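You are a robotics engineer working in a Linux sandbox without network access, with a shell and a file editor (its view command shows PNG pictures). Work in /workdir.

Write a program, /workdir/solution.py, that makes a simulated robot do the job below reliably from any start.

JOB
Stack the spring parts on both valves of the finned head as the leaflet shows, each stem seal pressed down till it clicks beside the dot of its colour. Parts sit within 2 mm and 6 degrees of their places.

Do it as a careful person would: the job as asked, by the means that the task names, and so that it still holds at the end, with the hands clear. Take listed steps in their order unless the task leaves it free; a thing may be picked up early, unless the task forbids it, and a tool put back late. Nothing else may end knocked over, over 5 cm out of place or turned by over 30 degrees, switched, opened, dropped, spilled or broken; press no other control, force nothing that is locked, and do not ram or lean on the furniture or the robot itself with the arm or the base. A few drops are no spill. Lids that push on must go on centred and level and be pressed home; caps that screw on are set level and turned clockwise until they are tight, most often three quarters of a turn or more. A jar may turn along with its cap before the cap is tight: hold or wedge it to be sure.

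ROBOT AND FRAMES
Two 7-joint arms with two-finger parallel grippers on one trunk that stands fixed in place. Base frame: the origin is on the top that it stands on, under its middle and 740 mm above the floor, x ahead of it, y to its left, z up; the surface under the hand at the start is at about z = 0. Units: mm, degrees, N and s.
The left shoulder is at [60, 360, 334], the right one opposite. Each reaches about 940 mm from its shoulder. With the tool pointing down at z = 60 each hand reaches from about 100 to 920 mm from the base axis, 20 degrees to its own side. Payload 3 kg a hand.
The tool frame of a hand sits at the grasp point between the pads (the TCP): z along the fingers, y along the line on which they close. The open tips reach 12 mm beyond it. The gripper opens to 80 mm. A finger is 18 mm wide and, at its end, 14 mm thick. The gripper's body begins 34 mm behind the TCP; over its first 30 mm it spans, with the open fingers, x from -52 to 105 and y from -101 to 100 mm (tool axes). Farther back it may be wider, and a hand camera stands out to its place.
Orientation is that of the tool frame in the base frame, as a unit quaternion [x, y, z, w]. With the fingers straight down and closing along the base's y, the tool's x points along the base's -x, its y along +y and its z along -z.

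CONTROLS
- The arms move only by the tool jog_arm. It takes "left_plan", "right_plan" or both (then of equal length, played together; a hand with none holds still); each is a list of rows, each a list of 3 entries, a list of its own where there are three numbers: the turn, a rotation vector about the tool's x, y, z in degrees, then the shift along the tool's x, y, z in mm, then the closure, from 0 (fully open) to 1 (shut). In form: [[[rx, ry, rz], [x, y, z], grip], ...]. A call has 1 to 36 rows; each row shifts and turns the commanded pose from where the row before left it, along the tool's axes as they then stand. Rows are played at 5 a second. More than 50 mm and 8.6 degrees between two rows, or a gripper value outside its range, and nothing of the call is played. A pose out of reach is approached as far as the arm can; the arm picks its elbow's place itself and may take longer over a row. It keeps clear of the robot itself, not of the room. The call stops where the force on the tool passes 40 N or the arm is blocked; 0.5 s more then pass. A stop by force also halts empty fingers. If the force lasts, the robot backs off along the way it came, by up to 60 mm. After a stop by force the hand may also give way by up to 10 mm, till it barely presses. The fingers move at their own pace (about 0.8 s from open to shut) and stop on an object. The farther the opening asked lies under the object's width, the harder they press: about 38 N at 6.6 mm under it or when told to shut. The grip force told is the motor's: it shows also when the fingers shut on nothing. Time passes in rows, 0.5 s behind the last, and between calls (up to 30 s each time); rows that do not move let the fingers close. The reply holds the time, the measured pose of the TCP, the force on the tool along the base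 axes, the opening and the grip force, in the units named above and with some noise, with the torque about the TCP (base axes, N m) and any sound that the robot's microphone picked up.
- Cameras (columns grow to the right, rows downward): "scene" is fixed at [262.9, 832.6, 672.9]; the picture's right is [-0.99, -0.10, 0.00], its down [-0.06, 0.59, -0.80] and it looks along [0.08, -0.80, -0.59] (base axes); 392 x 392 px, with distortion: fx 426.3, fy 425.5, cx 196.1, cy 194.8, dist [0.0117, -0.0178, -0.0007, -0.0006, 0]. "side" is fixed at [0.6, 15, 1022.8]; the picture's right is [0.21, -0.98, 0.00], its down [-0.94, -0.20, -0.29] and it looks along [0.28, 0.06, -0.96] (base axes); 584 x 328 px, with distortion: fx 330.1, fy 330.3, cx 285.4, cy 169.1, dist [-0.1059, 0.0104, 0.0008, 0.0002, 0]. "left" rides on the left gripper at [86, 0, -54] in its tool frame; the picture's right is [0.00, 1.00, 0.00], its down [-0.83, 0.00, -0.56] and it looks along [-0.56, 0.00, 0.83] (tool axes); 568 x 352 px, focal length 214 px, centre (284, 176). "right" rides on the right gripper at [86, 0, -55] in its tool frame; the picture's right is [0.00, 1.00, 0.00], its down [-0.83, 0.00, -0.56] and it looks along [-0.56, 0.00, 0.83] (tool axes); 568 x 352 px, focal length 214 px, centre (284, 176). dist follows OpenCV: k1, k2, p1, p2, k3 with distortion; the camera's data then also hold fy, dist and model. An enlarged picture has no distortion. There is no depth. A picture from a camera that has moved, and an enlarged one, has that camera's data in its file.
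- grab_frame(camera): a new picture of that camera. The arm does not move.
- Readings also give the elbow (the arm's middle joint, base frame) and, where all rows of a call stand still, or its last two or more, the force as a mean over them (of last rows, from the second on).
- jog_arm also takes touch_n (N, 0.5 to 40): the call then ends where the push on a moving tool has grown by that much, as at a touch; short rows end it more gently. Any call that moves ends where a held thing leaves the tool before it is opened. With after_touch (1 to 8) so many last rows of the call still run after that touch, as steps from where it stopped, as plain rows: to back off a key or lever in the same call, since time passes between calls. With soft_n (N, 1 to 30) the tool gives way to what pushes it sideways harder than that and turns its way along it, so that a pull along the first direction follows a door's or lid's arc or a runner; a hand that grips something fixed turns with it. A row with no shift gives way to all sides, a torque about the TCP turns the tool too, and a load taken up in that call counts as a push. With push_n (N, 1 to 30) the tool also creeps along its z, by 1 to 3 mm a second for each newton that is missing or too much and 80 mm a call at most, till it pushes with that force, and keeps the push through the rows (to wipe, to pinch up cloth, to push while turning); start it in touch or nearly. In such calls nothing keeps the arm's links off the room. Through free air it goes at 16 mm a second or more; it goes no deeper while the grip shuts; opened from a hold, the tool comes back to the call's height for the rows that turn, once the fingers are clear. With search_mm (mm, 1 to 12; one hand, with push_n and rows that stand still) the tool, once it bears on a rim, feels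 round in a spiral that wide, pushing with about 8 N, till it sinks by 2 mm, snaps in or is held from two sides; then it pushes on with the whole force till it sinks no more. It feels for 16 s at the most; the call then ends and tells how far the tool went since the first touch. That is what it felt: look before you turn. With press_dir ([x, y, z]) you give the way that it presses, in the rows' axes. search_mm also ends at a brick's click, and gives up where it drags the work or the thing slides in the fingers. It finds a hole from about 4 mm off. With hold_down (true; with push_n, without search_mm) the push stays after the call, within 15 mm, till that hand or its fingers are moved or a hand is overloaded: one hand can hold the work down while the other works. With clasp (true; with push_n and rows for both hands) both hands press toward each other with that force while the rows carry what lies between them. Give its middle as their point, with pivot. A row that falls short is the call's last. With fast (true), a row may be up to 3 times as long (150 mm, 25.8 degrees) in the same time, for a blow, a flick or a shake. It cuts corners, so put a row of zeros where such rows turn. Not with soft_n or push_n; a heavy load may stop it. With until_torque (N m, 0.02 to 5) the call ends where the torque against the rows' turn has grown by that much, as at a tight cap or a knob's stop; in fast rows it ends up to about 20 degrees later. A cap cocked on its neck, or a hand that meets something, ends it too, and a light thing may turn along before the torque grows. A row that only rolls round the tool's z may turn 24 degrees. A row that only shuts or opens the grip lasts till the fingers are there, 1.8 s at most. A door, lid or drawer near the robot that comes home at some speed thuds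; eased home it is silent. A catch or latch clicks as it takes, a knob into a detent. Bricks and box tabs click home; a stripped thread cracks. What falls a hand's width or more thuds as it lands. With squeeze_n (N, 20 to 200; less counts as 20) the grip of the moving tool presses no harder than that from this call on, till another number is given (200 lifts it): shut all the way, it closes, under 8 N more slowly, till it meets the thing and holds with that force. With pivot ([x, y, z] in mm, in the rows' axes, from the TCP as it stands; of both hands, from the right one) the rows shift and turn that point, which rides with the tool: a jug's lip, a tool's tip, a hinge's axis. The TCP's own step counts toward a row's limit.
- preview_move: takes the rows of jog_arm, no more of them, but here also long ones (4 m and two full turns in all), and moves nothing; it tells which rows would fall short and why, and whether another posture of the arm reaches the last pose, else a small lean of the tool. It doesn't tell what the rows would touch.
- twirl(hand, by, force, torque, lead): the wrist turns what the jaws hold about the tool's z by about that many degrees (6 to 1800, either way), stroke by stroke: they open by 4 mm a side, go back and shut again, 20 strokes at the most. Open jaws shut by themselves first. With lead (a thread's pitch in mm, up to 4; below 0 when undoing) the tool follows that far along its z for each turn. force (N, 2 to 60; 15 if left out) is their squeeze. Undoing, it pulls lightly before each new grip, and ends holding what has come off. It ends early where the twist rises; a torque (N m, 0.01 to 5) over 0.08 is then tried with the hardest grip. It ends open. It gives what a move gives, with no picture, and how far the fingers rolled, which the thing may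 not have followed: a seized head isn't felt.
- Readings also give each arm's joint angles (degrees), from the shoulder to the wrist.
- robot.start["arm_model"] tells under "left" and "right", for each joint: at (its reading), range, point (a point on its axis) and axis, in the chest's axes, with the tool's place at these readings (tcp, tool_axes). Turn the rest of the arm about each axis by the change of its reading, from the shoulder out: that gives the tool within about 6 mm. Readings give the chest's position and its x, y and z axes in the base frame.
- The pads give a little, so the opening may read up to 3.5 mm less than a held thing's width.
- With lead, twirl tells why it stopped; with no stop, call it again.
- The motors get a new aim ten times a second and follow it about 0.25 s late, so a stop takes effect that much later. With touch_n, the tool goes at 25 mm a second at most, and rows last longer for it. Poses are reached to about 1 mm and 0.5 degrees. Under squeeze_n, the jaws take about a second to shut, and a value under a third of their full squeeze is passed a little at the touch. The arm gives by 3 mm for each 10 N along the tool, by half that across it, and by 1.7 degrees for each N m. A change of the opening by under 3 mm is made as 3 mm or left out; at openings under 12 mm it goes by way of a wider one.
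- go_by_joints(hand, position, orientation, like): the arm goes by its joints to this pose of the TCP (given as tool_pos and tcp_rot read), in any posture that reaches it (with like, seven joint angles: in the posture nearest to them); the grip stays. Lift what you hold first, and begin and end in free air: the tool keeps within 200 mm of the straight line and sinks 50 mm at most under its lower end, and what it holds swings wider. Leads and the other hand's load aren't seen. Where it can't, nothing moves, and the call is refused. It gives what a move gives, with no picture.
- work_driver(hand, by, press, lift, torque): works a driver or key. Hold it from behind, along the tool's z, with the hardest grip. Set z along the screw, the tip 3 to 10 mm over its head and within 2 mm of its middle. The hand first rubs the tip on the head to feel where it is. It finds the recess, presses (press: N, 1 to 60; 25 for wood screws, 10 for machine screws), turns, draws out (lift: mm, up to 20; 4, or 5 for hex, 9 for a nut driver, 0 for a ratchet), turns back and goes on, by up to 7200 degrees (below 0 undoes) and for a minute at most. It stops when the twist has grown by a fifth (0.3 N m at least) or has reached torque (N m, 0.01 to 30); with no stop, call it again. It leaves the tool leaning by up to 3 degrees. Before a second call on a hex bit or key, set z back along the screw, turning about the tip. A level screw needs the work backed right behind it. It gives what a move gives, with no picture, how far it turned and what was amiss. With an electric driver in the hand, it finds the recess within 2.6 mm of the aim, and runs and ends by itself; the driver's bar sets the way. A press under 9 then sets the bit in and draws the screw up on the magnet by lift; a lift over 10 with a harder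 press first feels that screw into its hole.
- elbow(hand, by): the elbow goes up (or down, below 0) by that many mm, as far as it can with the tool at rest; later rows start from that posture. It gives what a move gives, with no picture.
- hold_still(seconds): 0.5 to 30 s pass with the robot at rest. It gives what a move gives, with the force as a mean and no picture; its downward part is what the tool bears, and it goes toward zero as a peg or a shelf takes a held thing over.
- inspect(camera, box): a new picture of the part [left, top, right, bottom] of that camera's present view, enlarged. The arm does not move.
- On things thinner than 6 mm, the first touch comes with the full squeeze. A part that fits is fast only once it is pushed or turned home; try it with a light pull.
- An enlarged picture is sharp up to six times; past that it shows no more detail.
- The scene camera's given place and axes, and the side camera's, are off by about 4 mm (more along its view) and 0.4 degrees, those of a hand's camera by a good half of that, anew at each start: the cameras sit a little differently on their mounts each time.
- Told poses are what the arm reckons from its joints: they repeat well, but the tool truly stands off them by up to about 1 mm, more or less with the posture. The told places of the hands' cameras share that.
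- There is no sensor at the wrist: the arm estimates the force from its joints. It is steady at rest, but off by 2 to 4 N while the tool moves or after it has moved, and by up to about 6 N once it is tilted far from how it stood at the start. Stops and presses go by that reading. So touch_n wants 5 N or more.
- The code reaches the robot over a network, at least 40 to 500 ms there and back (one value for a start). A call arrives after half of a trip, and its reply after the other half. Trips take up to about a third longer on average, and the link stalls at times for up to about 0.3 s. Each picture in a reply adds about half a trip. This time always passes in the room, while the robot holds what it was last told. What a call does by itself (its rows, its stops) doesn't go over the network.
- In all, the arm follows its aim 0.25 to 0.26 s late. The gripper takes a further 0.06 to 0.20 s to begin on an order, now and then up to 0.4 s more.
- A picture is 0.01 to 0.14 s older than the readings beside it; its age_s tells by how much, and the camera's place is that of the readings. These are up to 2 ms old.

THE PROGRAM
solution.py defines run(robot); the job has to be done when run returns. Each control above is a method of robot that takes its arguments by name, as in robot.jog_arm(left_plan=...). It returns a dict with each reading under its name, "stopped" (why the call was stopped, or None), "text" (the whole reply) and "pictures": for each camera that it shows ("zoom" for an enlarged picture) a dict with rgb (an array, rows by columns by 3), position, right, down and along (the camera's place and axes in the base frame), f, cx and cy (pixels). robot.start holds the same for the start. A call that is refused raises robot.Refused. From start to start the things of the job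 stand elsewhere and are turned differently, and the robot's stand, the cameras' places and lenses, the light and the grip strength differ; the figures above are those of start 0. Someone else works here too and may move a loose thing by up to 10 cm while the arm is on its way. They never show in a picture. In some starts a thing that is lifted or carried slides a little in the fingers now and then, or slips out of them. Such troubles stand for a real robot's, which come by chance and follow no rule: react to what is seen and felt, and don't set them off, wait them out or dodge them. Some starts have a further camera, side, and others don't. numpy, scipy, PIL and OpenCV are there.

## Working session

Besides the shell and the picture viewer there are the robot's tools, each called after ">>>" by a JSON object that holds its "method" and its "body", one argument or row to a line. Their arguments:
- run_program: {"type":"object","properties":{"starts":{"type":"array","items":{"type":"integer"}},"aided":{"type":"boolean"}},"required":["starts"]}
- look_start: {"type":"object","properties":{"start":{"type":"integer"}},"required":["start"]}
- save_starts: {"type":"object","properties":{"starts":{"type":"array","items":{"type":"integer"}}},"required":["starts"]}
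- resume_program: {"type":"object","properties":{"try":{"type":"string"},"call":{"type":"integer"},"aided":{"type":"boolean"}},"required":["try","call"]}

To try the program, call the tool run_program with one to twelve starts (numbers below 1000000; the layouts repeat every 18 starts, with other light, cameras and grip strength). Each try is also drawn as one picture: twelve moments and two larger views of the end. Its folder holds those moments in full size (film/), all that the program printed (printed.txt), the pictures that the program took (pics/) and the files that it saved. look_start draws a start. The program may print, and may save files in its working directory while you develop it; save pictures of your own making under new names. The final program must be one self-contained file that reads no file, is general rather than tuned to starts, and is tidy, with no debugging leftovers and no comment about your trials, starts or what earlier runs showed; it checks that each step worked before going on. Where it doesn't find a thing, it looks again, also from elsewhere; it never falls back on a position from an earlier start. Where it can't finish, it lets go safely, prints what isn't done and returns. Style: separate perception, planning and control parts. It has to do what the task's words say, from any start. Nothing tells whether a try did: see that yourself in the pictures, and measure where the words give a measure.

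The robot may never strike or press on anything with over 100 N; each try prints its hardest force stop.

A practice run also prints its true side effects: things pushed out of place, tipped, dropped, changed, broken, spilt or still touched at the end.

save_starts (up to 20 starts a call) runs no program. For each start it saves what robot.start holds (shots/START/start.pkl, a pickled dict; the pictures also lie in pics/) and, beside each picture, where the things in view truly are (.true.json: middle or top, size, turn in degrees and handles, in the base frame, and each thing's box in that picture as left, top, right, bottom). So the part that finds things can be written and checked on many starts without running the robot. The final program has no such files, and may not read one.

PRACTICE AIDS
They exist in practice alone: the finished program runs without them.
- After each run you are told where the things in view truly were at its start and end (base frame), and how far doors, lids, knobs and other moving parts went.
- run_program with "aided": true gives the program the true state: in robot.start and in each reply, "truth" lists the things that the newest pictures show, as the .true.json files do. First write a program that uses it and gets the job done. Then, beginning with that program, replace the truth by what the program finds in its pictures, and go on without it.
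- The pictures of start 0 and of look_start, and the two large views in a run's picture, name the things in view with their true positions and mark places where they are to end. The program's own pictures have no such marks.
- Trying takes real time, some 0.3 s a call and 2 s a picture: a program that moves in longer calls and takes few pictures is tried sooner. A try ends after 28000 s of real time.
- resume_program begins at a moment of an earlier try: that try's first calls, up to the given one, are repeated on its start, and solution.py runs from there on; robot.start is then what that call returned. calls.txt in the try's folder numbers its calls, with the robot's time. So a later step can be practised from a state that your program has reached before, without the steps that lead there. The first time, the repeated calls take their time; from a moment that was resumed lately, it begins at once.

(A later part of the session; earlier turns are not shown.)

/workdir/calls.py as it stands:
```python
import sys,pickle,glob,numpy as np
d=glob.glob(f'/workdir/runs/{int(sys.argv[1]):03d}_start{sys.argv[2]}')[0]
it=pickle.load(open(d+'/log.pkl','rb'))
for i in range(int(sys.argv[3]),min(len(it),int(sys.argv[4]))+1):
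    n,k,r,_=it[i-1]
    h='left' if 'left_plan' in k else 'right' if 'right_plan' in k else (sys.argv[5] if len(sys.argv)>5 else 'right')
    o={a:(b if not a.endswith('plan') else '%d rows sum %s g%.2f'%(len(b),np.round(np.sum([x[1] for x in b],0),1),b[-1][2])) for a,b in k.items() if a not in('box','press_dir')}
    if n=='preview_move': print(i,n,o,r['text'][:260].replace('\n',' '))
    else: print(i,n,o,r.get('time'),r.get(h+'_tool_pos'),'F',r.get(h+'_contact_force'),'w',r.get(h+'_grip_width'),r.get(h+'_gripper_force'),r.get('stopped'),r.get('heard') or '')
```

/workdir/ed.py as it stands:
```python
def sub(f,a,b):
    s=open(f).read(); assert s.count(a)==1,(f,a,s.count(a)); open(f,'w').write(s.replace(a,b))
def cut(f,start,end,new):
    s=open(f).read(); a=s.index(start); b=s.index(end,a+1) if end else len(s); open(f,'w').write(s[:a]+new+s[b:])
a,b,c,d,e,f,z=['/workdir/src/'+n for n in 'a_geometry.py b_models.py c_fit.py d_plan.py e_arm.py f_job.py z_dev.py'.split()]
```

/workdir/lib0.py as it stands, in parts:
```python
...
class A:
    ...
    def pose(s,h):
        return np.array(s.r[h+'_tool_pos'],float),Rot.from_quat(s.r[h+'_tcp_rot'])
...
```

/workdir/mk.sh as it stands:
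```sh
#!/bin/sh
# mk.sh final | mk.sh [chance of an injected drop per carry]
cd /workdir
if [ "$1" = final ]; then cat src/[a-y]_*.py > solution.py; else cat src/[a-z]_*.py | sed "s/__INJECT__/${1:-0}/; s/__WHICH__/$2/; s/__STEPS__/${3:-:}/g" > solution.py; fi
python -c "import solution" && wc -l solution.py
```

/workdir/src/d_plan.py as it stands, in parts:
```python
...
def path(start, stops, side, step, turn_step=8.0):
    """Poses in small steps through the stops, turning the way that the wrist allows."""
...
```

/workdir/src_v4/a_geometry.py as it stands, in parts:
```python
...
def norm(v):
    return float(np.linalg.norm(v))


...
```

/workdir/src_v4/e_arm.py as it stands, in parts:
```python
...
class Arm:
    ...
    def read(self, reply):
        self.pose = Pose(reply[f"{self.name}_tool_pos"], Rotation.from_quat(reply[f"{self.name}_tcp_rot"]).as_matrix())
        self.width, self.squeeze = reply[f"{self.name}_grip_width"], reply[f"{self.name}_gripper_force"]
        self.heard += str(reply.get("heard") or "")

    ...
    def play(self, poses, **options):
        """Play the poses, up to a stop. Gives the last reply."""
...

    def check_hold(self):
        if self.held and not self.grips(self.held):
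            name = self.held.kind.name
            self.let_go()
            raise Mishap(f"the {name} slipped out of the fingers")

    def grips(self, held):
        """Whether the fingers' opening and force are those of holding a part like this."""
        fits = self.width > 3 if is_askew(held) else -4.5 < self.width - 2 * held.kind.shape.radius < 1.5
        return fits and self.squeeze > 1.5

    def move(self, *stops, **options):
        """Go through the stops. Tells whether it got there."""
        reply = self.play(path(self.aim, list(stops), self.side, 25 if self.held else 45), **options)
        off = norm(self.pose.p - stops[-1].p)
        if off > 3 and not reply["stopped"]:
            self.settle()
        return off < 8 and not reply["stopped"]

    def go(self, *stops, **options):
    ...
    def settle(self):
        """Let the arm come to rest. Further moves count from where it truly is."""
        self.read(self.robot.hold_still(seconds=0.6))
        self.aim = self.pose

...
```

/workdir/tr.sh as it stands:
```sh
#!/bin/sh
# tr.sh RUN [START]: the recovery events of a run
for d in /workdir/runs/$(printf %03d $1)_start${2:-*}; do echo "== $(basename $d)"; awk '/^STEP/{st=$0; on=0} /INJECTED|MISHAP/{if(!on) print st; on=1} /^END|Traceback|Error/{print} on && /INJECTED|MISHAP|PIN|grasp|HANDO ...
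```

>>> {"method": "run_program", "body": {
  "starts": [101,102,103,104,105,106,107,108,109,110,111,112]
}}

```text
start 101: the program ran to its end; ended at 593 s after 401 calls; force stops 0; side effects: none; picture: runs/037_start101/film.png
truly, at the start (base frame, mm): finned head middle [326.0, -25.0, 54.0], turned 31.0 degrees; spring seat middle [261.0, 157.0, 16.0], turned -92.0 degrees; inner spring middle [272.0, -199.0, 23.0], turned -110.0 degrees; outer spring middle [249.0, -265.0, 25.0], turned -110.0 degrees; spring retainer middle [265.0, 267.0, 16.0], turned -92.0 degrees; spring seat middle [317.0, 155.0, 16.0], turned -92.0 degrees; inner spring middle [325.0, -218.0, 23.0], turned -110.0 degrees; outer spring middle [301.0, -284.0, 25.0], turned -110.0 degrees; spring retainer middle [321.0, 265.0, 16.0], turned -92.0 degrees; green stem seal middle [263.0, 212.0, 11.0], turned -92.0 degrees; red stem seal middle [319.0, 210.0, 11.0], turned -92.0 degrees; spring leaflet middle [561.0, 57.0, 133.0], turned -87.0 degrees; seal tray middle [291.0, 211.0, 9.0], turned -92.0 degrees; spring tray middle [287.0, -242.0, 8.0], turned -110.0 degrees
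truly, at the end (base frame, mm): finned head middle [367.0, 6.0, 54.0], turned 30.0 degrees; spring seat middle [342.0, -8.0, 61.0], turned -32.0 degrees; inner spring middle [392.0, 21.0, 81.0], turned -109.0 degrees; outer spring middle [392.0, 21.0, 81.0], turned -108.0 degrees; spring retainer middle [342.0, -8.0, 99.0], turned -93.0 degrees; spring seat middle [392.0, 21.0, 61.0], turned -32.0 degrees; inner spring middle [342.0, -8.0, 81.0], turned -109.0 degrees; outer spring middle [343.0, -8.0, 81.0], turned -93.0 degrees; spring retainer middle [392.0, 21.0, 99.0], turned -92.0 degrees; green stem seal middle [342.0, -8.0, 71.0], turned -90.0 degrees; red stem seal middle [392.0, 21.0, 71.0], turned -91.0 degrees; spring leaflet middle [561.0, 57.0, 133.0], turned -87.0 degrees; seal tray middle [291.0, 211.0, 9.0], turned -92.0 degrees; spring tray middle [287.0, -242.0, 8.0], turned -110.0 degrees
Looking again: the head isn't where it was

start 102: the program ran to its end; ended at 543 s after 401 calls; force stops 1, the hardest at 40 N; side effects: none; picture: runs/037_start102/film.png
truly, at the start (base frame, mm): finned head middle [250.0, -101.0, 54.0], turned -12.0 degrees; spring seat middle [273.0, 54.0, 16.0], turned -87.0 degrees; inner spring middle [270.0, -312.0, 23.0], turned -103.0 degrees; outer spring middle [255.0, -380.0, 25.0], turned -103.0 degrees; spring retainer middle [267.0, 164.0, 16.0], turned -87.0 degrees; spring seat middle [329.0, 58.0, 16.0], turned -87.0 degrees; inner spring middle [325.0, -324.0, 23.0], turned -103.0 degrees; outer spring middle [309.0, -392.0, 25.0], turned -103.0 degrees; spring retainer middle [323.0, 167.0, 16.0], turned -87.0 degrees; green stem seal middle [270.0, 109.0, 11.0],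 turned -87.0 degrees; red stem seal middle [326.0, 112.0, 11.0], turned -87.0 degrees; spring leaflet middle [569.0, -214.0, 133.0], turned -88.0 degrees; spring tray middle [290.0, -352.0, 8.0], turned -103.0 degrees; seal tray middle [298.0, 111.0, 9.0], turned -87.0 degrees
truly, at the end (base frame, mm): finned head middle [250.0, -101.0, 54.0], turned -12.0 degrees; spring seat middle [279.0, -107.0, 61.0], turned 166.0 degrees; inner spring middle [279.0, -107.0, 81.0], turned -104.0 degrees; outer spring middle [279.0, -107.0, 81.0], turned -27.0 degrees; spring retainer middle [279.0, -107.0, 99.0], turned -72.0 degrees; spring seat middle [222.0, -95.0, 61.0], turned 167.0 degrees; inner spring middle [222.0, -95.0, 81.0], turned -103.0 degrees; outer spring middle [222.0, -95.0, 81.0], turned -103.0 degrees; spring retainer middle [222.0, -95.0, 99.0], turned -89.0 degrees; green stem seal middle [222.0, -95.0, 71.0], turned -88.0 degrees; red stem seal middle [279.0, -107.0, 71.0], turned -86.0 degrees; seal tray middle [296.0, 111.0, 9.0], turned -87.0 degrees; spring leaflet middle [569.0, -214.0, 133.0], turned -88.0 degrees

start 103: the program ran to its end; ended at 630 s after 387 calls; force stops 0; side effects: none; picture: runs/037_start103/film.png
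truly, at the start (base frame, mm): finned head middle [185.0, -19.0, 54.0], turned -90.0 degrees; spring seat middle [222.0, 155.0, 16.0], turned -90.0 degrees; inner spring middle [199.0, -207.0, 23.0], turned -92.0 degrees; outer spring middle [196.0, -277.0, 25.0], turned -92.0 degrees; spring retainer middle [222.0, 265.0, 16.0], turned -90.0 degrees; spring seat middle [278.0, 155.0, 16.0], turned -90.0 degrees; inner spring middle [255.0, -210.0, 23.0], turned -92.0 degrees; outer spring middle [252.0, -280.0, 25.0], turned -92.0 degrees; spring retainer middle [278.0, 265.0, 16.0], turned -90.0 degrees; green stem seal middle [222.0, 210.0, 11.0], turned -90.0 degrees; red stem seal middle [278.0, 210.0, 11.0], turned -90.0 degrees; spring leaflet middle [477.0, -83.0, 133.0], turned -84.0 degrees
truly, at the end (base frame, mm): finned head middle [184.0, -19.0, 54.0], turned -90.0 degrees; spring seat middle [184.0, -48.0, 61.0], turned -45.0 degrees; inner spring middle [184.0, -48.0, 81.0], turned -92.0 degrees; outer spring middle [184.0, -48.0, 81.0], turned 28.0 degrees; spring retainer middle [184.0, -48.0, 99.0], turned -105.0 degrees; spring seat middle [184.0, 10.0, 61.0], turned -30.0 degrees; inner spring middle [185.0, 10.0, 81.0], turned -122.0 degrees; outer spring middle [184.0, 9.0, 81.0], turned -137.0 degrees; spring retainer middle [184.0, 10.0, 99.0], turned -90.0 degrees; green stem seal middle [185.0, 10.0, 71.0], turned -90.0 degrees; red stem seal middle [184.0, -48.0, 71.0], turned -90.0 degrees; spring leaflet middle [477.0, -83.0, 133.0], turned -84.0 degrees; seal tray middle [250.0, 210.0, 9.0], turned -90.0 degrees; spring tray middle [226.0, -243.0, 8.0], turned -92.0 degrees

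start 104: the program ran to its end; ended at 670 s after 440 calls; force stops 0; side effects: none; picture: runs/037_start104/film.png
truly, at the start (base frame, mm): finned head middle [185.0, 61.0, 54.0], turned 74.0 degrees; spring seat middle [227.0, 206.0, 16.0], turned -91.0 degrees; inner spring middle [232.0, -202.0, 23.0], turned -59.0 degrees; outer spring middle [267.0, -262.0, 25.0], turned -59.0 degrees; spring retainer middle [230.0, 316.0, 16.0], turned -91.0 degrees; spring seat middle [283.0, 205.0, 16.0], turned -91.0 degrees; inner spring middle [280.0, -174.0, 23.0], turned -59.0 degrees; outer spring middle [315.0, -234.0, 25.0], turned -59.0 degrees; spring retainer middle [286.0, 315.0, 16.0], turned -91.0 degrees; green stem seal middle [229.0, 261.0, 11.0], turned -91.0 degrees; red stem seal middle [285.0, 260.0, 11.0], turned -91.0 degrees; spring leaflet middle [515.0, 98.0, 133.0], turned -87.0 degrees; spring tray middle [273.0, -218.0, 8.0], turned -59.0 degrees; seal tray middle [257.0, 261.0, 9.0], turned -91.0 degrees
truly, at the end (base frame, mm): finned head middle [185.0, 62.0, 54.0], turned 74.0 degrees; spring seat middle [193.0, 90.0, 61.0], turned 163.0 degrees; inner spring middle [177.0, 34.0, 81.0], turned -30.0 degrees; outer spring middle [177.0, 34.0, 81.0], turned -15.0 degrees; spring retainer middle [193.0, 89.0, 99.0], turned -90.0 degrees; spring seat middle [177.0, 34.0, 61.0], turned -106.0 degrees; inner spring middle [193.0, 90.0, 81.0], turned -60.0 degrees; outer spring middle [193.0, 89.0, 81.0], turned -30.0 degrees; spring retainer middle [177.0, 34.0, 99.0], turned -90.0 degrees; green stem seal middle [177.0, 34.0, 71.0], turned -91.0 degrees; red stem seal middle [193.0, 90.0, 71.0], turned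 -92.0 degrees; spring leaflet middle [515.0, 98.0, 133.0], turned -87.0 degrees; spring tray middle [273.0, -218.0, 8.0], turned -59.0 degrees; seal tray middle [256.0, 259.0, 9.0], turned -92.0 degrees
Looking again: the red stem seal slipped out of the fingers
Looking again: the right hand was stopped on its way

start 105: the program ran to its end; ended at 569 s after 377 calls; force stops 0; side effects: none; picture: runs/037_start105/film.png
truly, at the start (base frame, mm): finned head middle [330.0, -39.0, 54.0], turned -175.0 degrees; spring seat middle [283.0, 98.0, 16.0], turned -81.0 degrees; inner spring middle [284.0, -267.0, 23.0], turned -78.0 degrees; outer spring middle [299.0, -336.0, 25.0], turned -78.0 degrees; spring retainer middle [267.0, 207.0, 16.0], turned -81.0 degrees; spring seat middle [339.0, 107.0, 16.0], turned -81.0 degrees; inner spring middle [339.0, -255.0, 23.0], turned -78.0 degrees; outer spring middle [354.0, -324.0, 25.0], turned -78.0 degrees; spring retainer middle [322.0, 215.0, 16.0], turned -81.0 degrees; green stem seal middle [275.0, 152.0, 11.0], turned -81.0 degrees; red stem seal middle [330.0, 161.0, 11.0], turned -81.0 degrees; spring leaflet middle [539.0, -65.0, 133.0], turned -93.0 degrees; seal tray middle [303.0, 157.0, 9.0], turned -81.0 degrees; spring tray middle [319.0, -296.0, 8.0], turned -78.0 degrees
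truly, at the end (base frame, mm): finned head middle [330.0, -39.0, 54.0], turned -174.0 degrees; spring seat middle [301.0, -42.0, 61.0], turned -81.0 degrees; inner spring middle [358.0, -36.0, 81.0], turned -106.0 degrees; outer spring middle [358.0, -37.0, 81.0], turned -106.0 degrees; spring retainer middle [301.0, -42.0, 99.0], turned -80.0 degrees; spring seat middle [359.0, -36.0, 61.0], turned -81.0 degrees; inner spring middle [301.0, -42.0, 81.0], turned -48.0 degrees; outer spring middle [301.0, -42.0, 81.0], turned -76.0 degrees; spring retainer middle [358.0, -37.0, 99.0], turned -77.0 degrees; green stem seal middle [359.0, -36.0, 71.0], turned -79.0 degrees; red stem seal middle [301.0, -42.0, 71.0], turned -81.0 degrees; spring leaflet middle [539.0, -65.0, 133.0], turned -93.0 degrees; seal tray middle [303.0, 157.0, 9.0], turned -81.0 degrees

start 106: the program ran to its end; ended at 475 s after 388 calls; force stops 0; side effects: none; picture: runs/037_start106/film.png
truly, at the start (base frame, mm): finned head middle [335.0, -38.0, 54.0], turned -170.0 degrees; spring seat middle [278.0, 148.0, 16.0], turned -80.0 degrees; inner spring middle [275.0, -236.0, 23.0], turned -69.0 degrees; outer spring middle [300.0, -301.0, 25.0], turned -69.0 degrees; spring retainer middle [258.0, 256.0, 16.0], turned -80.0 degrees; spring seat middle [333.0, 158.0, 16.0], turned -80.0 degrees; inner spring middle [327.0, -215.0, 23.0], turned -69.0 degrees; outer spring middle [352.0, -280.0, 25.0], turned -69.0 degrees; spring retainer middle [313.0, 266.0, 16.0], turned -80.0 degrees; green stem seal middle [268.0, 202.0, 11.0], turned -80.0 degrees; red stem seal middle [323.0, 212.0, 11.0], turned -80.0 degrees; spring leaflet middle [572.0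, 51.0, 133.0], turned -89.0 degrees; seal tray middle [296.0, 207.0, 9.0], turned -80.0 degrees; spring tray middle [313.0, -258.0, 8.0], turned -69.0 degrees
truly, at the end (base frame, mm): finned head middle [335.0, -38.0, 54.0], turned -169.0 degrees; spring seat middle [306.0, -43.0, 61.0], turned -78.0 degrees; inner spring middle [363.0, -33.0, 81.0], turned -38.0 degrees; outer spring middle [363.0, -32.0, 81.0], turned -114.0 degrees; spring retainer middle [306.0, -43.0, 99.0], turned -79.0 degrees; spring seat middle [363.0, -32.0, 61.0], turned -80.0 degrees; inner spring middle [306.0, -44.0, 81.0], turned -37.0 degrees; outer spring middle [306.0, -43.0, 81.0], turned -8.0 degrees; spring retainer middle [363.0, -32.0, 99.0], turned -78.0 degrees; green stem seal middle [363.0, -33.0, 71.0], turned -79.0 degrees; red stem seal middle [306.0, -43.0, 71.0], turned -79.0 degrees; spring leaflet middle [572.0, 51.0, 133.0], turned -89.0 degrees; seal tray middle [294.0, 205.0, 9.0], turned -80.0 degrees; spring tray middle [314.0, -258.0, 8.0], turned -69.0 degrees

start 107: the program ran to its end; ended at 753 s after 456 calls; force stops 1, the hardest at 48 N; side effects: none; picture: runs/037_start107/film.png
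truly, at the start (base frame, mm): finned head middle [263.0, -110.0, 54.0], turned 152.0 degrees; spring seat middle [222.0, 55.0, 16.0], turned -90.0 degrees; inner spring middle [238.0, -325.0, 23.0], turned -68.0 degrees; outer spring middle [264.0, -390.0, 25.0], turned -68.0 degrees; spring retainer middle [222.0, 165.0, 16.0], turned -90.0 degrees; spring seat middle [278.0, 55.0, 16.0], turned -90.0 degrees; inner spring middle [290.0, -304.0, 23.0], turned -68.0 degrees; outer spring middle [316.0, -369.0, 25.0], turned -68.0 degrees; spring retainer middle [278.0, 165.0, 16.0], turned -90.0 degrees; green stem seal middle [222.0, 110.0, 11.0], turned -90.0 degrees; red stem seal middle [278.0, 110.0, 11.0], turned -90.0 degrees; spring leaflet middle [495.0, -97.0, 133.0], turned -87.0 degrees; spring tray middle [277.0, -347.0, 8.0], turned -68.0 degrees; seal tray middle [250.0, 110.0, 9.0], turned -90.0 degrees
truly, at the end (base frame, mm): finned head middle [263.0, -111.0, 54.0], turned 152.0 degrees; spring seat middle [288.0, -125.0, 61.0], turned -103.0 degrees; inner spring middle [288.0, -125.0, 81.0], turned -99.0 degrees; outer spring middle [288.0, -125.0, 81.0], turned -24.0 degrees; spring retainer middle [288.0, -125.0, 99.0], turned -90.0 degrees; spring seat middle [237.0, -97.0, 61.0], turned -120.0 degrees; inner spring middle [237.0, -97.0, 81.0], turned -69.0 degrees; outer spring middle [237.0, -97.0, 81.0], turned -99.0 degrees; spring retainer middle [237.0, -97.0, 99.0], turned -94.0 degrees; green stem seal middle [288.0, -125.0, 71.0], turned -104.0 degrees; red stem seal middle [237.0, -97.0, 71.0], turned -105.0 degrees; spring leaflet middle [495.0, -97.0, 133.0], turned -87.0 degrees; seal tray middle [250.0, 110.0, 9.0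], turned -90.0 degrees
Looking again: the spring seat isn't seen in its place

start 108: the program ran to its end; ended at 746 s after 463 calls; force stops 0; side effects: none; picture: runs/037_start108/film.png
truly, at the start (base frame, mm): finned head middle [193.0, 26.0, 54.0], turned 162.0 degrees; spring seat middle [222.0, 205.0, 16.0], turned -90.0 degrees; inner spring middle [229.0, -141.0, 23.0], turned -98.0 degrees; outer spring middle [220.0, -210.0, 25.0], turned -98.0 degrees; spring retainer middle [222.0, 315.0, 16.0], turned -90.0 degrees; spring seat middle [278.0, 205.0, 16.0], turned -90.0 degrees; inner spring middle [285.0, -149.0, 23.0], turned -98.0 degrees; outer spring middle [275.0, -218.0, 25.0], turned -98.0 degrees; spring retainer middle [278.0, 315.0, 16.0], turned -90.0 degrees; green stem seal middle [222.0, 260.0, 11.0], turned -90.0 degrees; red stem seal middle [278.0, 260.0, 11.0], turned -90.0 degrees; spring leaflet middle [516.0, 94.0, 133.0], turned -73.0 degrees; seal tray middle [250.0, 260.0, 9.0], turned -90.0 degrees; spring tray middle [252.0, -179.0, 8.0], turned -98.0 degrees
truly, at the end (base frame, mm): finned head middle [192.0, 25.0, 54.0], turned 162.0 degrees; spring seat middle [165.0, 34.0, 61.0], turned -105.0 degrees; inner spring middle [165.0, 34.0, 81.0], turned -67.0 degrees; outer spring middle [165.0, 35.0, 81.0], turned -37.0 degrees; spring retainer middle [164.0, 34.0, 99.0], turned -75.0 degrees; spring seat middle [220.0, 16.0, 61.0], turned -123.0 degrees; inner spring middle [220.0, 16.0, 81.0], turned -126.0 degrees; outer spring middle [219.0, 16.0, 81.0], turned -143.0 degrees; spring retainer middle [220.0, 16.0, 99.0], turned -90.0 degrees; green stem seal middle [220.0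, 16.0, 71.0], turned -77.0 degrees; red stem seal middle [165.0, 34.0, 71.0], turned -81.0 degrees; spring leaflet middle [516.0, 94.0, 133.0], turned -73.0 degrees; spring tray middle [252.0, -179.0, 8.0], turned -98.0 degrees; seal tray middle [250.0, 260.0, 9.0], turned -90.0 degrees
Looking again: the red stem seal slipped out of the fingers

start 109: the program ran to its end; ended at 746 s after 456 calls; force stops 0; side effects: none; picture: runs/037_start109/film.png
truly, at the start (base frame, mm): finned head middle [283.0, -3.0, 54.0], turned 54.0 degrees; spring seat middle [272.0, 155.0, 16.0], turned -90.0 degrees; inner spring middle [259.0, -225.0, 23.0], turned -93.0 degrees; outer spring middle [255.0, -295.0, 25.0], turned -93.0 degrees; spring retainer middle [272.0, 265.0, 16.0], turned -90.0 degrees; spring seat middle [328.0, 155.0, 16.0], turned -90.0 degrees; inner spring middle [315.0, -228.0, 23.0], turned -93.0 degrees; outer spring middle [311.0, -298.0, 25.0], turned -93.0 degrees; spring retainer middle [328.0, 265.0, 16.0], turned -90.0 degrees; green stem seal middle [272.0, 210.0, 11.0], turned -90.0 degrees; red stem seal middle [328.0, 210.0, 11.0], turned -90.0 degrees; spring leaflet middle [556.0, -33.0, 133.0], turned -75.0 degrees; spring tray middle [285.0, -262.0, 8.0], turned -93.0 degrees
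truly, at the end (base frame, mm): finned head middle [281.0, -3.0, 54.0], turned 55.0 degrees; spring seat middle [299.0, 20.0, 61.0], turned -45.0 degrees; inner spring middle [299.0, 20.0, 81.0], turned -93.0 degrees; outer spring middle [299.0, 20.0, 81.0], turned -63.0 degrees; spring retainer middle [299.0, 20.0, 99.0], turned -90.0 degrees; spring seat middle [264.0, -27.0, 61.0], turned -15.0 degrees; inner spring middle [265.0, -27.0, 81.0], turned 46.0 degrees; outer spring middle [264.0, -27.0, 81.0], turned -62.0 degrees; spring retainer middle [265.0, -27.0, 99.0], turned -91.0 degrees; green stem seal middle [265.0, -27.0, 71.0], turned -76.0 degrees; spring leaflet middle [556.0, -33.0, 133.0], turned -75.0 degrees; seal tray middle [300.0, 210.0, 9.0], turned -90.0 degrees; spring tray middle [283.0, -262.0, 8.0], turned -93.0 degrees
Looking again: the inner spring slipped out of the fingers

start 110: the program ran to its end; ended at 543 s after 383 calls; force stops 0; side effects: none; picture: runs/037_start110/film.png
truly, at the start (base frame, mm): finned head middle [314.0, 0.0, 54.0], turned -151.0 degrees; spring seat middle [272.0, 155.0, 16.0], turned -90.0 degrees; inner spring middle [270.0, -237.0, 23.0], turned -80.0 degrees; outer spring middle [282.0, -306.0, 25.0], turned -80.0 degrees; spring retainer middle [272.0, 265.0, 16.0], turned -90.0 degrees; spring seat middle [328.0, 155.0, 16.0], turned -90.0 degrees; inner spring middle [325.0, -227.0, 23.0], turned -80.0 degrees; outer spring middle [337.0, -296.0, 25.0], turned -80.0 degrees; spring retainer middle [328.0, 265.0, 16.0], turned -90.0 degrees; spring leaflet middle [548.0, -49.0, 133.0], turned -88.0 degrees; seal tray middle [300.0, 210.0, 9.0], turned -90.0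 degrees
truly, at the end (base frame, mm): finned head middle [314.0, 0.0, 54.0], turned -151.0 degrees; spring seat middle [339.0, 14.0, 61.0], turned -60.0 degrees; inner spring middle [339.0, 14.0, 81.0], turned -109.0 degrees; outer spring middle [339.0, 14.0, 81.0], turned -124.0 degrees; spring retainer middle [339.0, 14.0, 99.0], turned -90.0 degrees; spring seat middle [288.0, -14.0, 61.0], turned -74.0 degrees; inner spring middle [288.0, -14.0, 81.0], turned -96.0 degrees; outer spring middle [288.0, -14.0, 81.0], turned -79.0 degrees; spring retainer middle [288.0, -14.0, 99.0], turned -91.0 degrees; green stem seal middle [339.0, 14.0, 71.0], turned -90.0 degrees; red stem seal middle [288.0, -14.0, 71.0], turned -77.0 degrees; spring leaflet middle [548.0, -49.0, 133.0], turned -88.0 degrees; seal tray middle [299.0, 208.0, 9.0], turned -90.0 degrees; spring tray middle [303.0, -267.0, 8.0], turned -80.0 degrees

start 111: the program ran to its end; ended at 556 s after 379 calls; force stops 0; side effects: none; picture: runs/037_start111/film.png
truly, at the start (base frame, mm): finned head middle [321.0, -95.0, 54.0], turned -22.0 degrees; spring seat middle [276.0, 55.0, 16.0], turned -87.0 degrees; inner spring middle [270.0, -305.0, 23.0], turned -76.0 degrees; outer spring middle [287.0, -373.0, 25.0], turned -76.0 degrees; spring retainer middle [271.0, 165.0, 16.0], turned -87.0 degrees; spring seat middle [332.0, 57.0, 16.0], turned -87.0 degrees; inner spring middle [325.0, -292.0, 23.0], turned -76.0 degrees; outer spring middle [342.0, -360.0, 25.0], turned -76.0 degrees; spring retainer middle [327.0, 167.0, 16.0], turned -87.0 degrees; green stem seal middle [273.0, 110.0, 11.0], turned -87.0 degrees; red stem seal middle [329.0, 112.0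, 11.0], turned -87.0 degrees; spring leaflet middle [561.0, -68.0, 133.0], turned -80.0 degrees; spring tray middle [306.0, -332.0, 8.0], turned -76.0 degrees; seal tray middle [301.0, 111.0, 9.0], turned -87.0 degrees
truly, at the end (base frame, mm): finned head middle [321.0, -95.0, 54.0], turned -22.0 degrees; spring seat middle [295.0, -84.0, 61.0], turned -43.0 degrees; inner spring middle [295.0, -84.0, 81.0], turned -75.0 degrees; outer spring middle [294.0, -83.0, 81.0], turned -76.0 degrees; spring retainer middle [294.0, -84.0, 99.0], turned -88.0 degrees; spring seat middle [348.0, -106.0, 61.0], turned -27.0 degrees; inner spring middle [348.0, -106.0, 81.0], turned -76.0 degrees; outer spring middle [348.0, -106.0, 81.0], turned -75.0 degrees; spring retainer middle [348.0, -106.0, 99.0], turned -72.0 degrees; green stem seal middle [294.0, -84.0, 71.0], turned -89.0 degrees; red stem seal middle [348.0, -106.0, 71.0], turned -87.0 degrees; seal tray middle [301.0, 111.0, 9.0], turned -88.0 degrees; spring leaflet middle [561.0, -68.0, 133.0], turned -80.0 degrees

start 112: the program ran to its end; ended at 506 s after 399 calls; force stops 0; side effects: none; picture: runs/037_start112/film.png
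truly, at the start (base frame, mm): finned head middle [261.0, -9.0, 54.0], turned -10.0 degrees; spring seat middle [272.0, 155.0, 16.0], turned -90.0 degrees; inner spring middle [284.0, -232.0, 23.0], turned -79.0 degrees; outer spring middle [297.0, -301.0, 25.0], turned -79.0 degrees; spring retainer middle [272.0, 265.0, 16.0], turned -90.0 degrees; spring seat middle [328.0, 155.0, 16.0], turned -90.0 degrees; inner spring middle [339.0, -221.0, 23.0], turned -79.0 degrees; outer spring middle [352.0, -290.0, 25.0], turned -79.0 degrees; spring retainer middle [328.0, 265.0, 16.0], turned -90.0 degrees; green stem seal middle [272.0, 210.0, 11.0], turned -90.0 degrees; red stem seal middle [328.0, 210.0, 11.0], turned -90.0 degrees; spring leaflet middle [574.0, 79.0, 133.0], turned -87.0 degrees; spring tray middle [318.0, -261.0, 8.0], turned -79.0 degrees; seal tray middle [300.0, 210.0, 9.0], turned -90.0 degrees
truly, at the end (base frame, mm): finned head middle [303.0, -73.0, 54.0], turned -8.0 degrees; spring seat middle [274.0, -70.0, 61.0], turned -45.0 degrees; inner spring middle [274.0, -70.0, 81.0], turned -78.0 degrees; outer spring middle [274.0, -70.0, 81.0], turned -78.0 degrees; spring retainer middle [274.0, -70.0, 99.0], turned -90.0 degrees; spring seat middle [331.0, -77.0, 61.0], turned -119.0 degrees; inner spring middle [331.0, -77.0, 81.0], turned -77.0 degrees; outer spring middle [331.0, -78.0, 81.0], turned -77.0 degrees; spring retainer middle [331.0, -77.0, 99.0], turned -89.0 degrees; green stem seal middle [274.0, -70.0, 71.0], turned -90.0 degrees; red stem seal middle [331.0, -77.0, 71.0], turned -91.0 degrees; spring leaflet middle [574.0, 79.0, 133.0], turned -87.0 degrees; seal tray middle [300.0, 210.0, 9.0], turned -90.0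 degrees; spring tray middle [318.0, -261.0, 8.0], turned -79.0 degrees
Looking again: the head isn't where it was
```

```bash
cd /workdir; for s in 104 107 108 109; do ./tr.sh 37 $s | grep -v "PIN.* no " | awk '/^STEP/{n++} {print}' | head -22; done; grep -h "passed its" runs/037_start10[27]/trace.txt | cut -c1-200
```

```text
== 037_start104
STEP red seal red #140 t [191.2]
!! MISHAP #160 the red seal slipped out of the fingers
 #179 PIN red seal OK s 0.66 t 0.94 [193.47 89.48 72.52] lean 0.3 px 5.6
 grasp #182 right [193.47 89.48 80.52] yaw 165 tilt 0 open 12 inhand [0. 0. 8.] slant 0 bite 6.5
 shut #190 14.0 35.7
 #196 held s 0.72 [0.04 0.57 8.21] tilt [-0.11 -0.74] kept [0.04 0.57 8.21]
 #200 right {'touch_n': 14} [193.6, 89.7, 112.1] F [1.7, -0.7, 0.5] w 14.0 35.8  changed by as much as was asked; the c
 #201 right {'touch_n': 14} [193.7, 89.7, 80.7] F [2.2, -4.2, 5.9] w 14.0 35.1 
 #202 right {'push_n': 25} [193.7, 89.7, 79.3] F [1.0, -12.9, 23.5] w 14.0 35.7 snap 
STEP retainer red #355 t [529.2]
!! MISHAP #373 the right hand was stopped on its way
 grasp #390 right [229.49 316.81 25.5 ] yaw 165 tilt 0 open 12 inhand [ 0. 0. 10.] slant 0 bite 2.5
 shut #396 27.2 39.2
 #402 held s 0.82 [-0.04 0.09 10.05] tilt [1.71 0.1 ] kept [-0.04 0.09 10.05]
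 #406 right {'touch_n': 14} [193.3, 89.5, 114.0] F [2.7, -0.1, 1.2] w 27.0 39.6 
END real 649 s cpu 79 s #440
== 037_start107
STEP seat green #111 t [156.9]
!! MISHAP #136 the seat isn't seen in its place
 #154 PIN seat OK s 0.70 t 0.28 [ 289.62 -124.3 71.17] lean 22.1 px 5.0
 grasp #173 left [ 292.84 -123.78 78.47] yaw -165 tilt 24 open 12 inhand [0. 0. 8.] slant 2 bite 2.5
 shut #179 29.9 36.0
 #185 held s 0.68 [-0.25 -0.23 7.64] tilt [0.43 2.73] kept [-0.25 -0.23 7.64]
 #189 left {'touch_n': 14} [289.8, -123.5, 75.1] F [-1.4, -0.4, 1.4] w 29.9 35.8 
END real 661 s cpu 86 s #456
== 037_start108
STEP red seal red #135 t [194.4]
!! MISHAP #151 the red seal slipped out of the fingers
 #206 PIN red seal OK s 0.60 t 0.81 [165.27 35.14 72.3 ] lean 0.6 px 5.5
 grasp #209 right [165.27 35.14 80.3 ] yaw 210 tilt 0 open 12 inhand [0. 0. 8.] slant 0 bite 6.5
 shut #217 14.3 36.3
 #223 held s 0.70 [ 0.17 -0.42 6.81] tilt [-0.2 -1.4] kept [ 0.17 -0.42 6.81]
 #227 right {'touch_n': 14} [165.2, 34.7, 79.7] F [2.3, -1.3, 3.5] w 13.9 35.7  changed by as much as was asked; the c
 #228 right {'push_n': 25} [165.5, 34.7, 78.4] F [6.0, -7.7, 27.9] w 13.9 36.3 snap 
END real 676 s cpu 90 s #463
== 037_start109
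STEP inner green #237 t [364.4]
!! MISHAP #251 the inner slipped out of the fingers
 #270 PIN inner OK s 0.33 t 0.38 [ 288.72 -205.6 20.94] lean 70.7 px 4.3
 grasp #275 left [ 284.98 -207.36 27.55] yaw -153 tilt 32 open 12 inhand [0. 0. 7.81] slant 39 bite 17.8
 shut #281 20.5 30.9
 SETDOWN #283 inhand [-0.39 -0. 7.95] slant 38 bite 17.0
 #311 PIN inner OK s 0.62 t 0.44 [ 398.47 -219.55 17.07] lean 1.9 px 3.9
 grasp #315 left [ 398.47 -219.55 27.07] yaw -210 tilt 0 open 12 inhand [ 0. 0. 10.] slant 0 bite 19.0
 shut #321 20.8 30.9
 #327 held s 0.50 [-0.17 -0.07 9.7 ] tilt [-0.09 0.48] kept [-0.17 -0.07 9.7 ]
 #331 left {'touch_n': 14} [263.9, -27.7, 90.4] F [0.8, -1.1, 0.6] w 20.8 30.7 
END real 665 s cpu 89 s #456
    #199 right {'push_n': 28} [221.7, -95.5, 78.6] F [-4.0, 0.2, 3.6] w 14.1 27.2 snap the force on the tool passed its limit at 40 N (the readings
    #259 right {'push_n': 25} [289.4, -124.4, 77.8] F [1.4, 1.1, -8.2] w 14.3 32.2 snap the force on the tool passed its limit at 48 N (the readings
```

```bash
cd /workdir && python calls.py 37 104 145 161 right | cut -c1-230; echo; python calls.py 37 108 140 152 right | cut -c1-230; echo; python calls.py 37 104 366 374 right | cut -c1-260; echo; sed -n '/STEP spring seat green/,/MISHAP/p' runs/037_start107/trace.txt | cut -c1-200; python calls.py 37 107 124 133 right | cut -c1-230
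```

```text
145 inspect {'camera': 'right'} None None F None w None None None 
146 jog_arm {'right_plan': '2 rows sum [ 0.2  1.1 42.1] g0.66', 'touch_n': 8} 203.7 [285.1, 259.5, 22.3] F [2.0, 0.4, -0.1] w 26.8 0.1 None 
147 hold_still {'seconds': 0.6} 205.1 [285.1, 259.4, 22.3] F [2.0, 0.4, 0.0] w 26.8 0.1 None 
148 jog_arm {'right_plan': '6 rows sum [-0.3 -0.3  3.1] g0.66', 'touch_n': 8} 207.0 [284.1, 259.1, 19.2] F [2.0, 1.1, 1.3] w 26.8 0.0 None 
149 jog_arm {'right_plan': '2 rows sum [0. 0. 0.] g0.84'} 208.6 [284.2, 259.3, 19.5] F [2.4, 1.4, 0.2] w 14.2 13.2 None 
150 hold_still {'seconds': 0.6} 209.9 [284.2, 259.3, 19.6] F [2.3, 1.5, 0.2] w 14.5 14.0 None 
151 jog_arm {'right_plan': '2 rows sum [0. 0. 0.] g1.00'} 211.2 [284.2, 259.3, 19.5] F [2.4, 1.4, 0.2] w 14.0 38.8 None 
152 hold_still {'seconds': 0.6} 212.6 [284.2, 259.3, 19.5] F [2.4, 1.4, 0.2] w 14.0 38.9 None 
153 jog_arm {'right_plan': '3 rows sum [  0.2   0.2 -55. ] g1.00'} 213.9 [284.3, 258.8, 74.4] F [1.8, 0.2, 1.2] w 14.0 39.2 None 
154 preview_move {'right_plan': '5 rows sum [-44.2 188.8  -4.2] g1.00'} every row is in reach
155 jog_arm {'right_plan': '11 rows sum [-44.1 188.8 -58.3] g1.00'} 217.2 [192.8, 87.4, 132.6] F [1.9, -0.5, 0.8] w 14.0 38.9 None 
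156 hold_still {'seconds': 0.6} 218.6 [193.1, 87.6, 132.5] F [1.9, -0.8, 0.8] w 14.0 39.1 None 
157 inspect {'camera': 'right'} None None F None w None None None 
158 inspect {'camera': 'right'} None None F None w None None None 
159 jog_arm {'right_plan': '2 rows sum [-0.9 -1.1 14.3] g1.00', 'touch_n': 7} 221.2 [192.6, 88.8, 118.4] F [1.9, -0.2, 0.3] w 14.0 0.0 None 
160 jog_arm {'right_plan': '2 rows sum [0. 0. 0.] g0.71'} 222.9 [192.5, 88.9, 119.4] F [1.5, -2.0, 0.8] w 23.0 0.2 None 
161 jog_arm {'right_plan': '2 rows sum [  0.1   0.  -55. ] g0.71'} 224.1 [193.0, 88.9, 172.9] F [2.1, 0.0, 1.4] w 23.0 0.1 None 

140 inspect {'camera': 'right'} None None F None w None None None 
141 jog_arm {'right_plan': '2 rows sum [ 0.5  1.2 41.4] g0.66', 'touch_n': 8} 208.8 [277.7, 261.0, 22.0] F [-0.7, -1.3, 4.1] w 27.0 0.0 None 
142 hold_still {'seconds': 0.6} 210.2 [277.7, 260.9, 22.0] F [-0.7, -1.3, 4.4] w 27.0 0.1 None 
143 jog_arm {'right_plan': '5 rows sum [0.2 0.4 2.8] g0.66', 'touch_n': 8} 212.1 [277.6, 260.5, 19.5] F [0.3, -2.6, 2.0] w 27.0 0.0 None 
144 jog_arm {'right_plan': '2 rows sum [0. 0. 0.] g0.84'} 213.6 [277.7, 260.4, 19.4] F [0.2, -2.6, 1.8] w 13.9 7.0 None 
145 hold_still {'seconds': 0.6} 215.0 [277.8, 260.4, 19.4] F [0.2, -2.5, 1.9] w 14.3 11.6 None 
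146 jog_arm {'right_plan': '2 rows sum [0. 0. 0.] g1.00'} 216.5 [277.8, 260.4, 19.4] F [0.3, -2.6, 1.9] w 13.9 36.2 None 
147 hold_still {'seconds': 0.6} 217.9 [277.8, 260.4, 19.4] F [0.2, -2.5, 1.9] w 13.9 35.6 None 
148 jog_arm {'right_plan': '3 rows sum [  0.1  -0.2 -55. ] g1.00'} 219.3 [277.6, 260.0, 74.5] F [0.1, -0.2, -0.3] w 13.9 35.7 None 
149 preview_move {'right_plan': '6 rows sum [-184.8  170.2   -5.9] g1.00'} every row is in reach
150 jog_arm {'right_plan': '14 rows sum [-188.1  166.3  -59.8] g1.00'} 223.3 [164.8, 34.2, 133.5] F [0.8, -0.8, 1.2] w 9.3 35.9 None 
151 jog_arm {'right_plan': '2 rows sum [0. 0. 0.] g0.71'} 225.1 [164.9, 34.4, 133.3] F [0.8, -0.8, 1.1] w 23.2 0.0 None 
152 jog_arm {'right_plan': '2 rows sum [  0.1   0.  -55. ] g0.71'} 226.3 [165.0, 35.1, 189.3] F [0.6, -0.8, 0.0] w 23.2 0.1 None 

366 hold_still {'seconds': 0.6} 553.8 [290.5, -0.0, 360.3] F [2.6, -0.7, 0.4] w 23.0 0.0 None 
367 grab_frame {'camera': 'right'} None None F None w None None None 
368 inspect {'camera': 'right'} None None F None w None None None 
369 inspect {'camera': 'right'} None None F None w None None None 
370 inspect {'camera': 'right'} None None F None w None None None 
371 preview_move {'right_plan': '11 rows sum [-212.3   90.3  340.5] g0.71'} every row is in reach
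372 jog_arm {'right_plan': '23 rows sum [-220.2   66.   234.2] g0.49'} 566.6 [228.4, 310.4, 136.5] F [1.6, -0.7, 1.5] w 41.0 0.2 None 
373 hold_still {'seconds': 0.6} 568.0 [228.4, 310.2, 136.6] F [1.7, -0.7, 1.4] w 41.0 0.2 None 
374 jog_arm {'right_plan': '2 rows sum [ -0.2  -0.1 -55. ] g0.49'} 569.1 [229.6, 309.5, 191.1] F [1.6, 0.4, -0.5] w 41.0 0.0 None 

STEP spring seat green #111 t [156.9]
 grasp #115 right [221.97  53.44  23.5 ] yaw 210 tilt 0 open 12 inhand [0. 0. 8.] slant 0 bite 2.5
   #116 fit spring seat OK s 0.73 t 0.17 [222.59  54.29  15.37] lean 0.1 px 7.5
    shut #121 29.9 36.4
 carry yaw 195 w 29.9 inhand [-0.52  0.    7.93]
   #126 head OK s 0.88 [ 263.12 -110.97   57.95] 152.00 px 2.8
    #127 held s 0.67 [-0.68  0.65  7.88] tilt [ 1.65 -0.16] kept [-0.68  0.65  7.88]
    #131 right {'touch_n': 14} [289.8, -123.8, 77.3] F [1.4, -0.6, -1.9] w 29.9 36.5  the force on the tool changed by as much as was asked; the c
   #135 head OK s 0.87 [ 263.26 -110.71   57.98] 151.99 px 2.8
   #136 fit spring seat no s 0.40 t 0.26 [ 288.93 -124.45   69.13] lean 2.5 px 7.0
!! MISHAP #136 the spring seat isn't seen in its place
124 jog_arm {'right_plan': '12 rows sum [-10.  190.6 -51.3] g1.00'} 186.2 [289.6, -123.9, 129.1] F [0.4, 0.2, -2.1] w 29.9 36.2 None 
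125 hold_still {'seconds': 0.6} 187.7 [289.6, -123.9, 129.0] F [0.5, 0.0, -2.1] w 29.9 36.5 None 
126 inspect {'camera': 'right'} None None F None w None None None 
127 inspect {'camera': 'right'} None None F None w None None None 
128 jog_arm {'right_plan': '3 rows sum [-0.4 -0.2 42.7] g1.00', 'touch_n': 7} 192.0 [289.1, -124.1, 86.7] F [0.8, 1.3, -1.7] w 29.9 36.0 None 
129 hold_still {'seconds': 0.6} 193.4 [288.9, -124.2, 86.7] F [0.9, 1.3, -1.8] w 29.9 36.5 None 
130 jog_arm {'right_plan': '1 rows sum [ 0.4 -0.3  1.4] g1.00'} 194.5 [288.9, -124.1, 85.9] F [0.4, 2.0, -1.6] w 29.9 36.2 None 
131 jog_arm {'right_plan': '1 rows sum [-0.   0.  10.4] g1.00', 'touch_n': 14} 196.3 [289.8, -123.8, 77.3] F [1.4, -0.6, -1.9] w 29.9 36.5 stopped in row 1 (right hand): the force on the tool changed by as much as was asked; the c
132 jog_arm {'right_plan': '2 rows sum [0. 0. 0.] g0.51'} 198.3 [289.8, -123.9, 77.3] F [1.5, 0.2, -3.2] w 38.9 0.1 None 
133 jog_arm {'right_plan': '2 rows sum [  0.2  -0.1 -80.7] g0.51'} 199.6 [289.4, -124.0, 158.3] F [0.5, 0.2, -1.0] w 38.9 0.0 None 
```

```bash
cd /workdir && python - <<'E'
from ed import *
sub(e,"""    def check_hold(self):
        if self.held and not self.grips(self.held):
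            name""","""    def check_hold(self):
        if self.held and not self.grips(self.held):
            self.settle()                       # a part that only slides is soon held again
        if self.held and not self.grips(self.held):
            name""")
sub(e,"""        reply = self.play(path(self.aim, list(stops), self.side, 25 if self.held else 45), **options)
        off = norm(self.pose.p - stops[-1].p)
        if off > 3 and not reply["stopped"]:
            self.settle()
        return off < 8 and not reply["stopped"]
""","""        if self.play(path(self.aim, list(stops), self.side, 25 if self.held else 45), **options)["stopped"]:
            return False
        if norm(self.pose.p - stops[-1].p) > 3:
            self.settle()
        return norm(self.pose.p - stops[-1].p) < 8
""")
E
./mk.sh
cat > chk.py <<'E'
# chk.py RUN: events of each start
import sys,glob,re
for d in sorted(glob.glob(f'/workdir/runs/{int(sys.argv[1]):03d}_start*')):
    L=open(d+'/trace.txt').read()
    print(d.split('start')[1],'snaps',len(re.findall(r' snap',L)),'search',L.count('search_mm'),'thud',L.count('thud'),[m for m in re.findall(r'MISHAP (.*)',L)][:6],'CRASH'*('Traceback' in L))
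E
python chk.py 37; ls runs/037_start109/
```

```text
1973 solution.py
101 snaps 2 search 0 thud 0 ["#24 the head isn't where it was"] 
102 snaps 2 search 0 thud 0 [] 
103 snaps 2 search 0 thud 0 [] 
104 snaps 2 search 0 thud 0 ['#160 the red stem seal slipped out of the fingers', '#373 the right hand was stopped on its way'] 
105 snaps 2 search 0 thud 0 [] 
106 snaps 2 search 0 thud 0 [] 
107 snaps 2 search 0 thud 0 ["#136 the spring seat isn't seen in its place"] 
108 snaps 2 search 0 thud 0 ['#151 the red stem seal slipped out of the fingers'] 
109 snaps 2 search 1 thud 1 ['#251 the inner spring slipped out of the fingers'] 
110 snaps 2 search 0 thud 0 [] 
111 snaps 2 search 0 thud 0 [] 
112 snaps 2 search 0 thud 0 ["#24 the head isn't where it was"] 
calls.txt
film
film.png
fits.pkl
log.pkl
pics
printed.txt
solution.py
trace.txt
```

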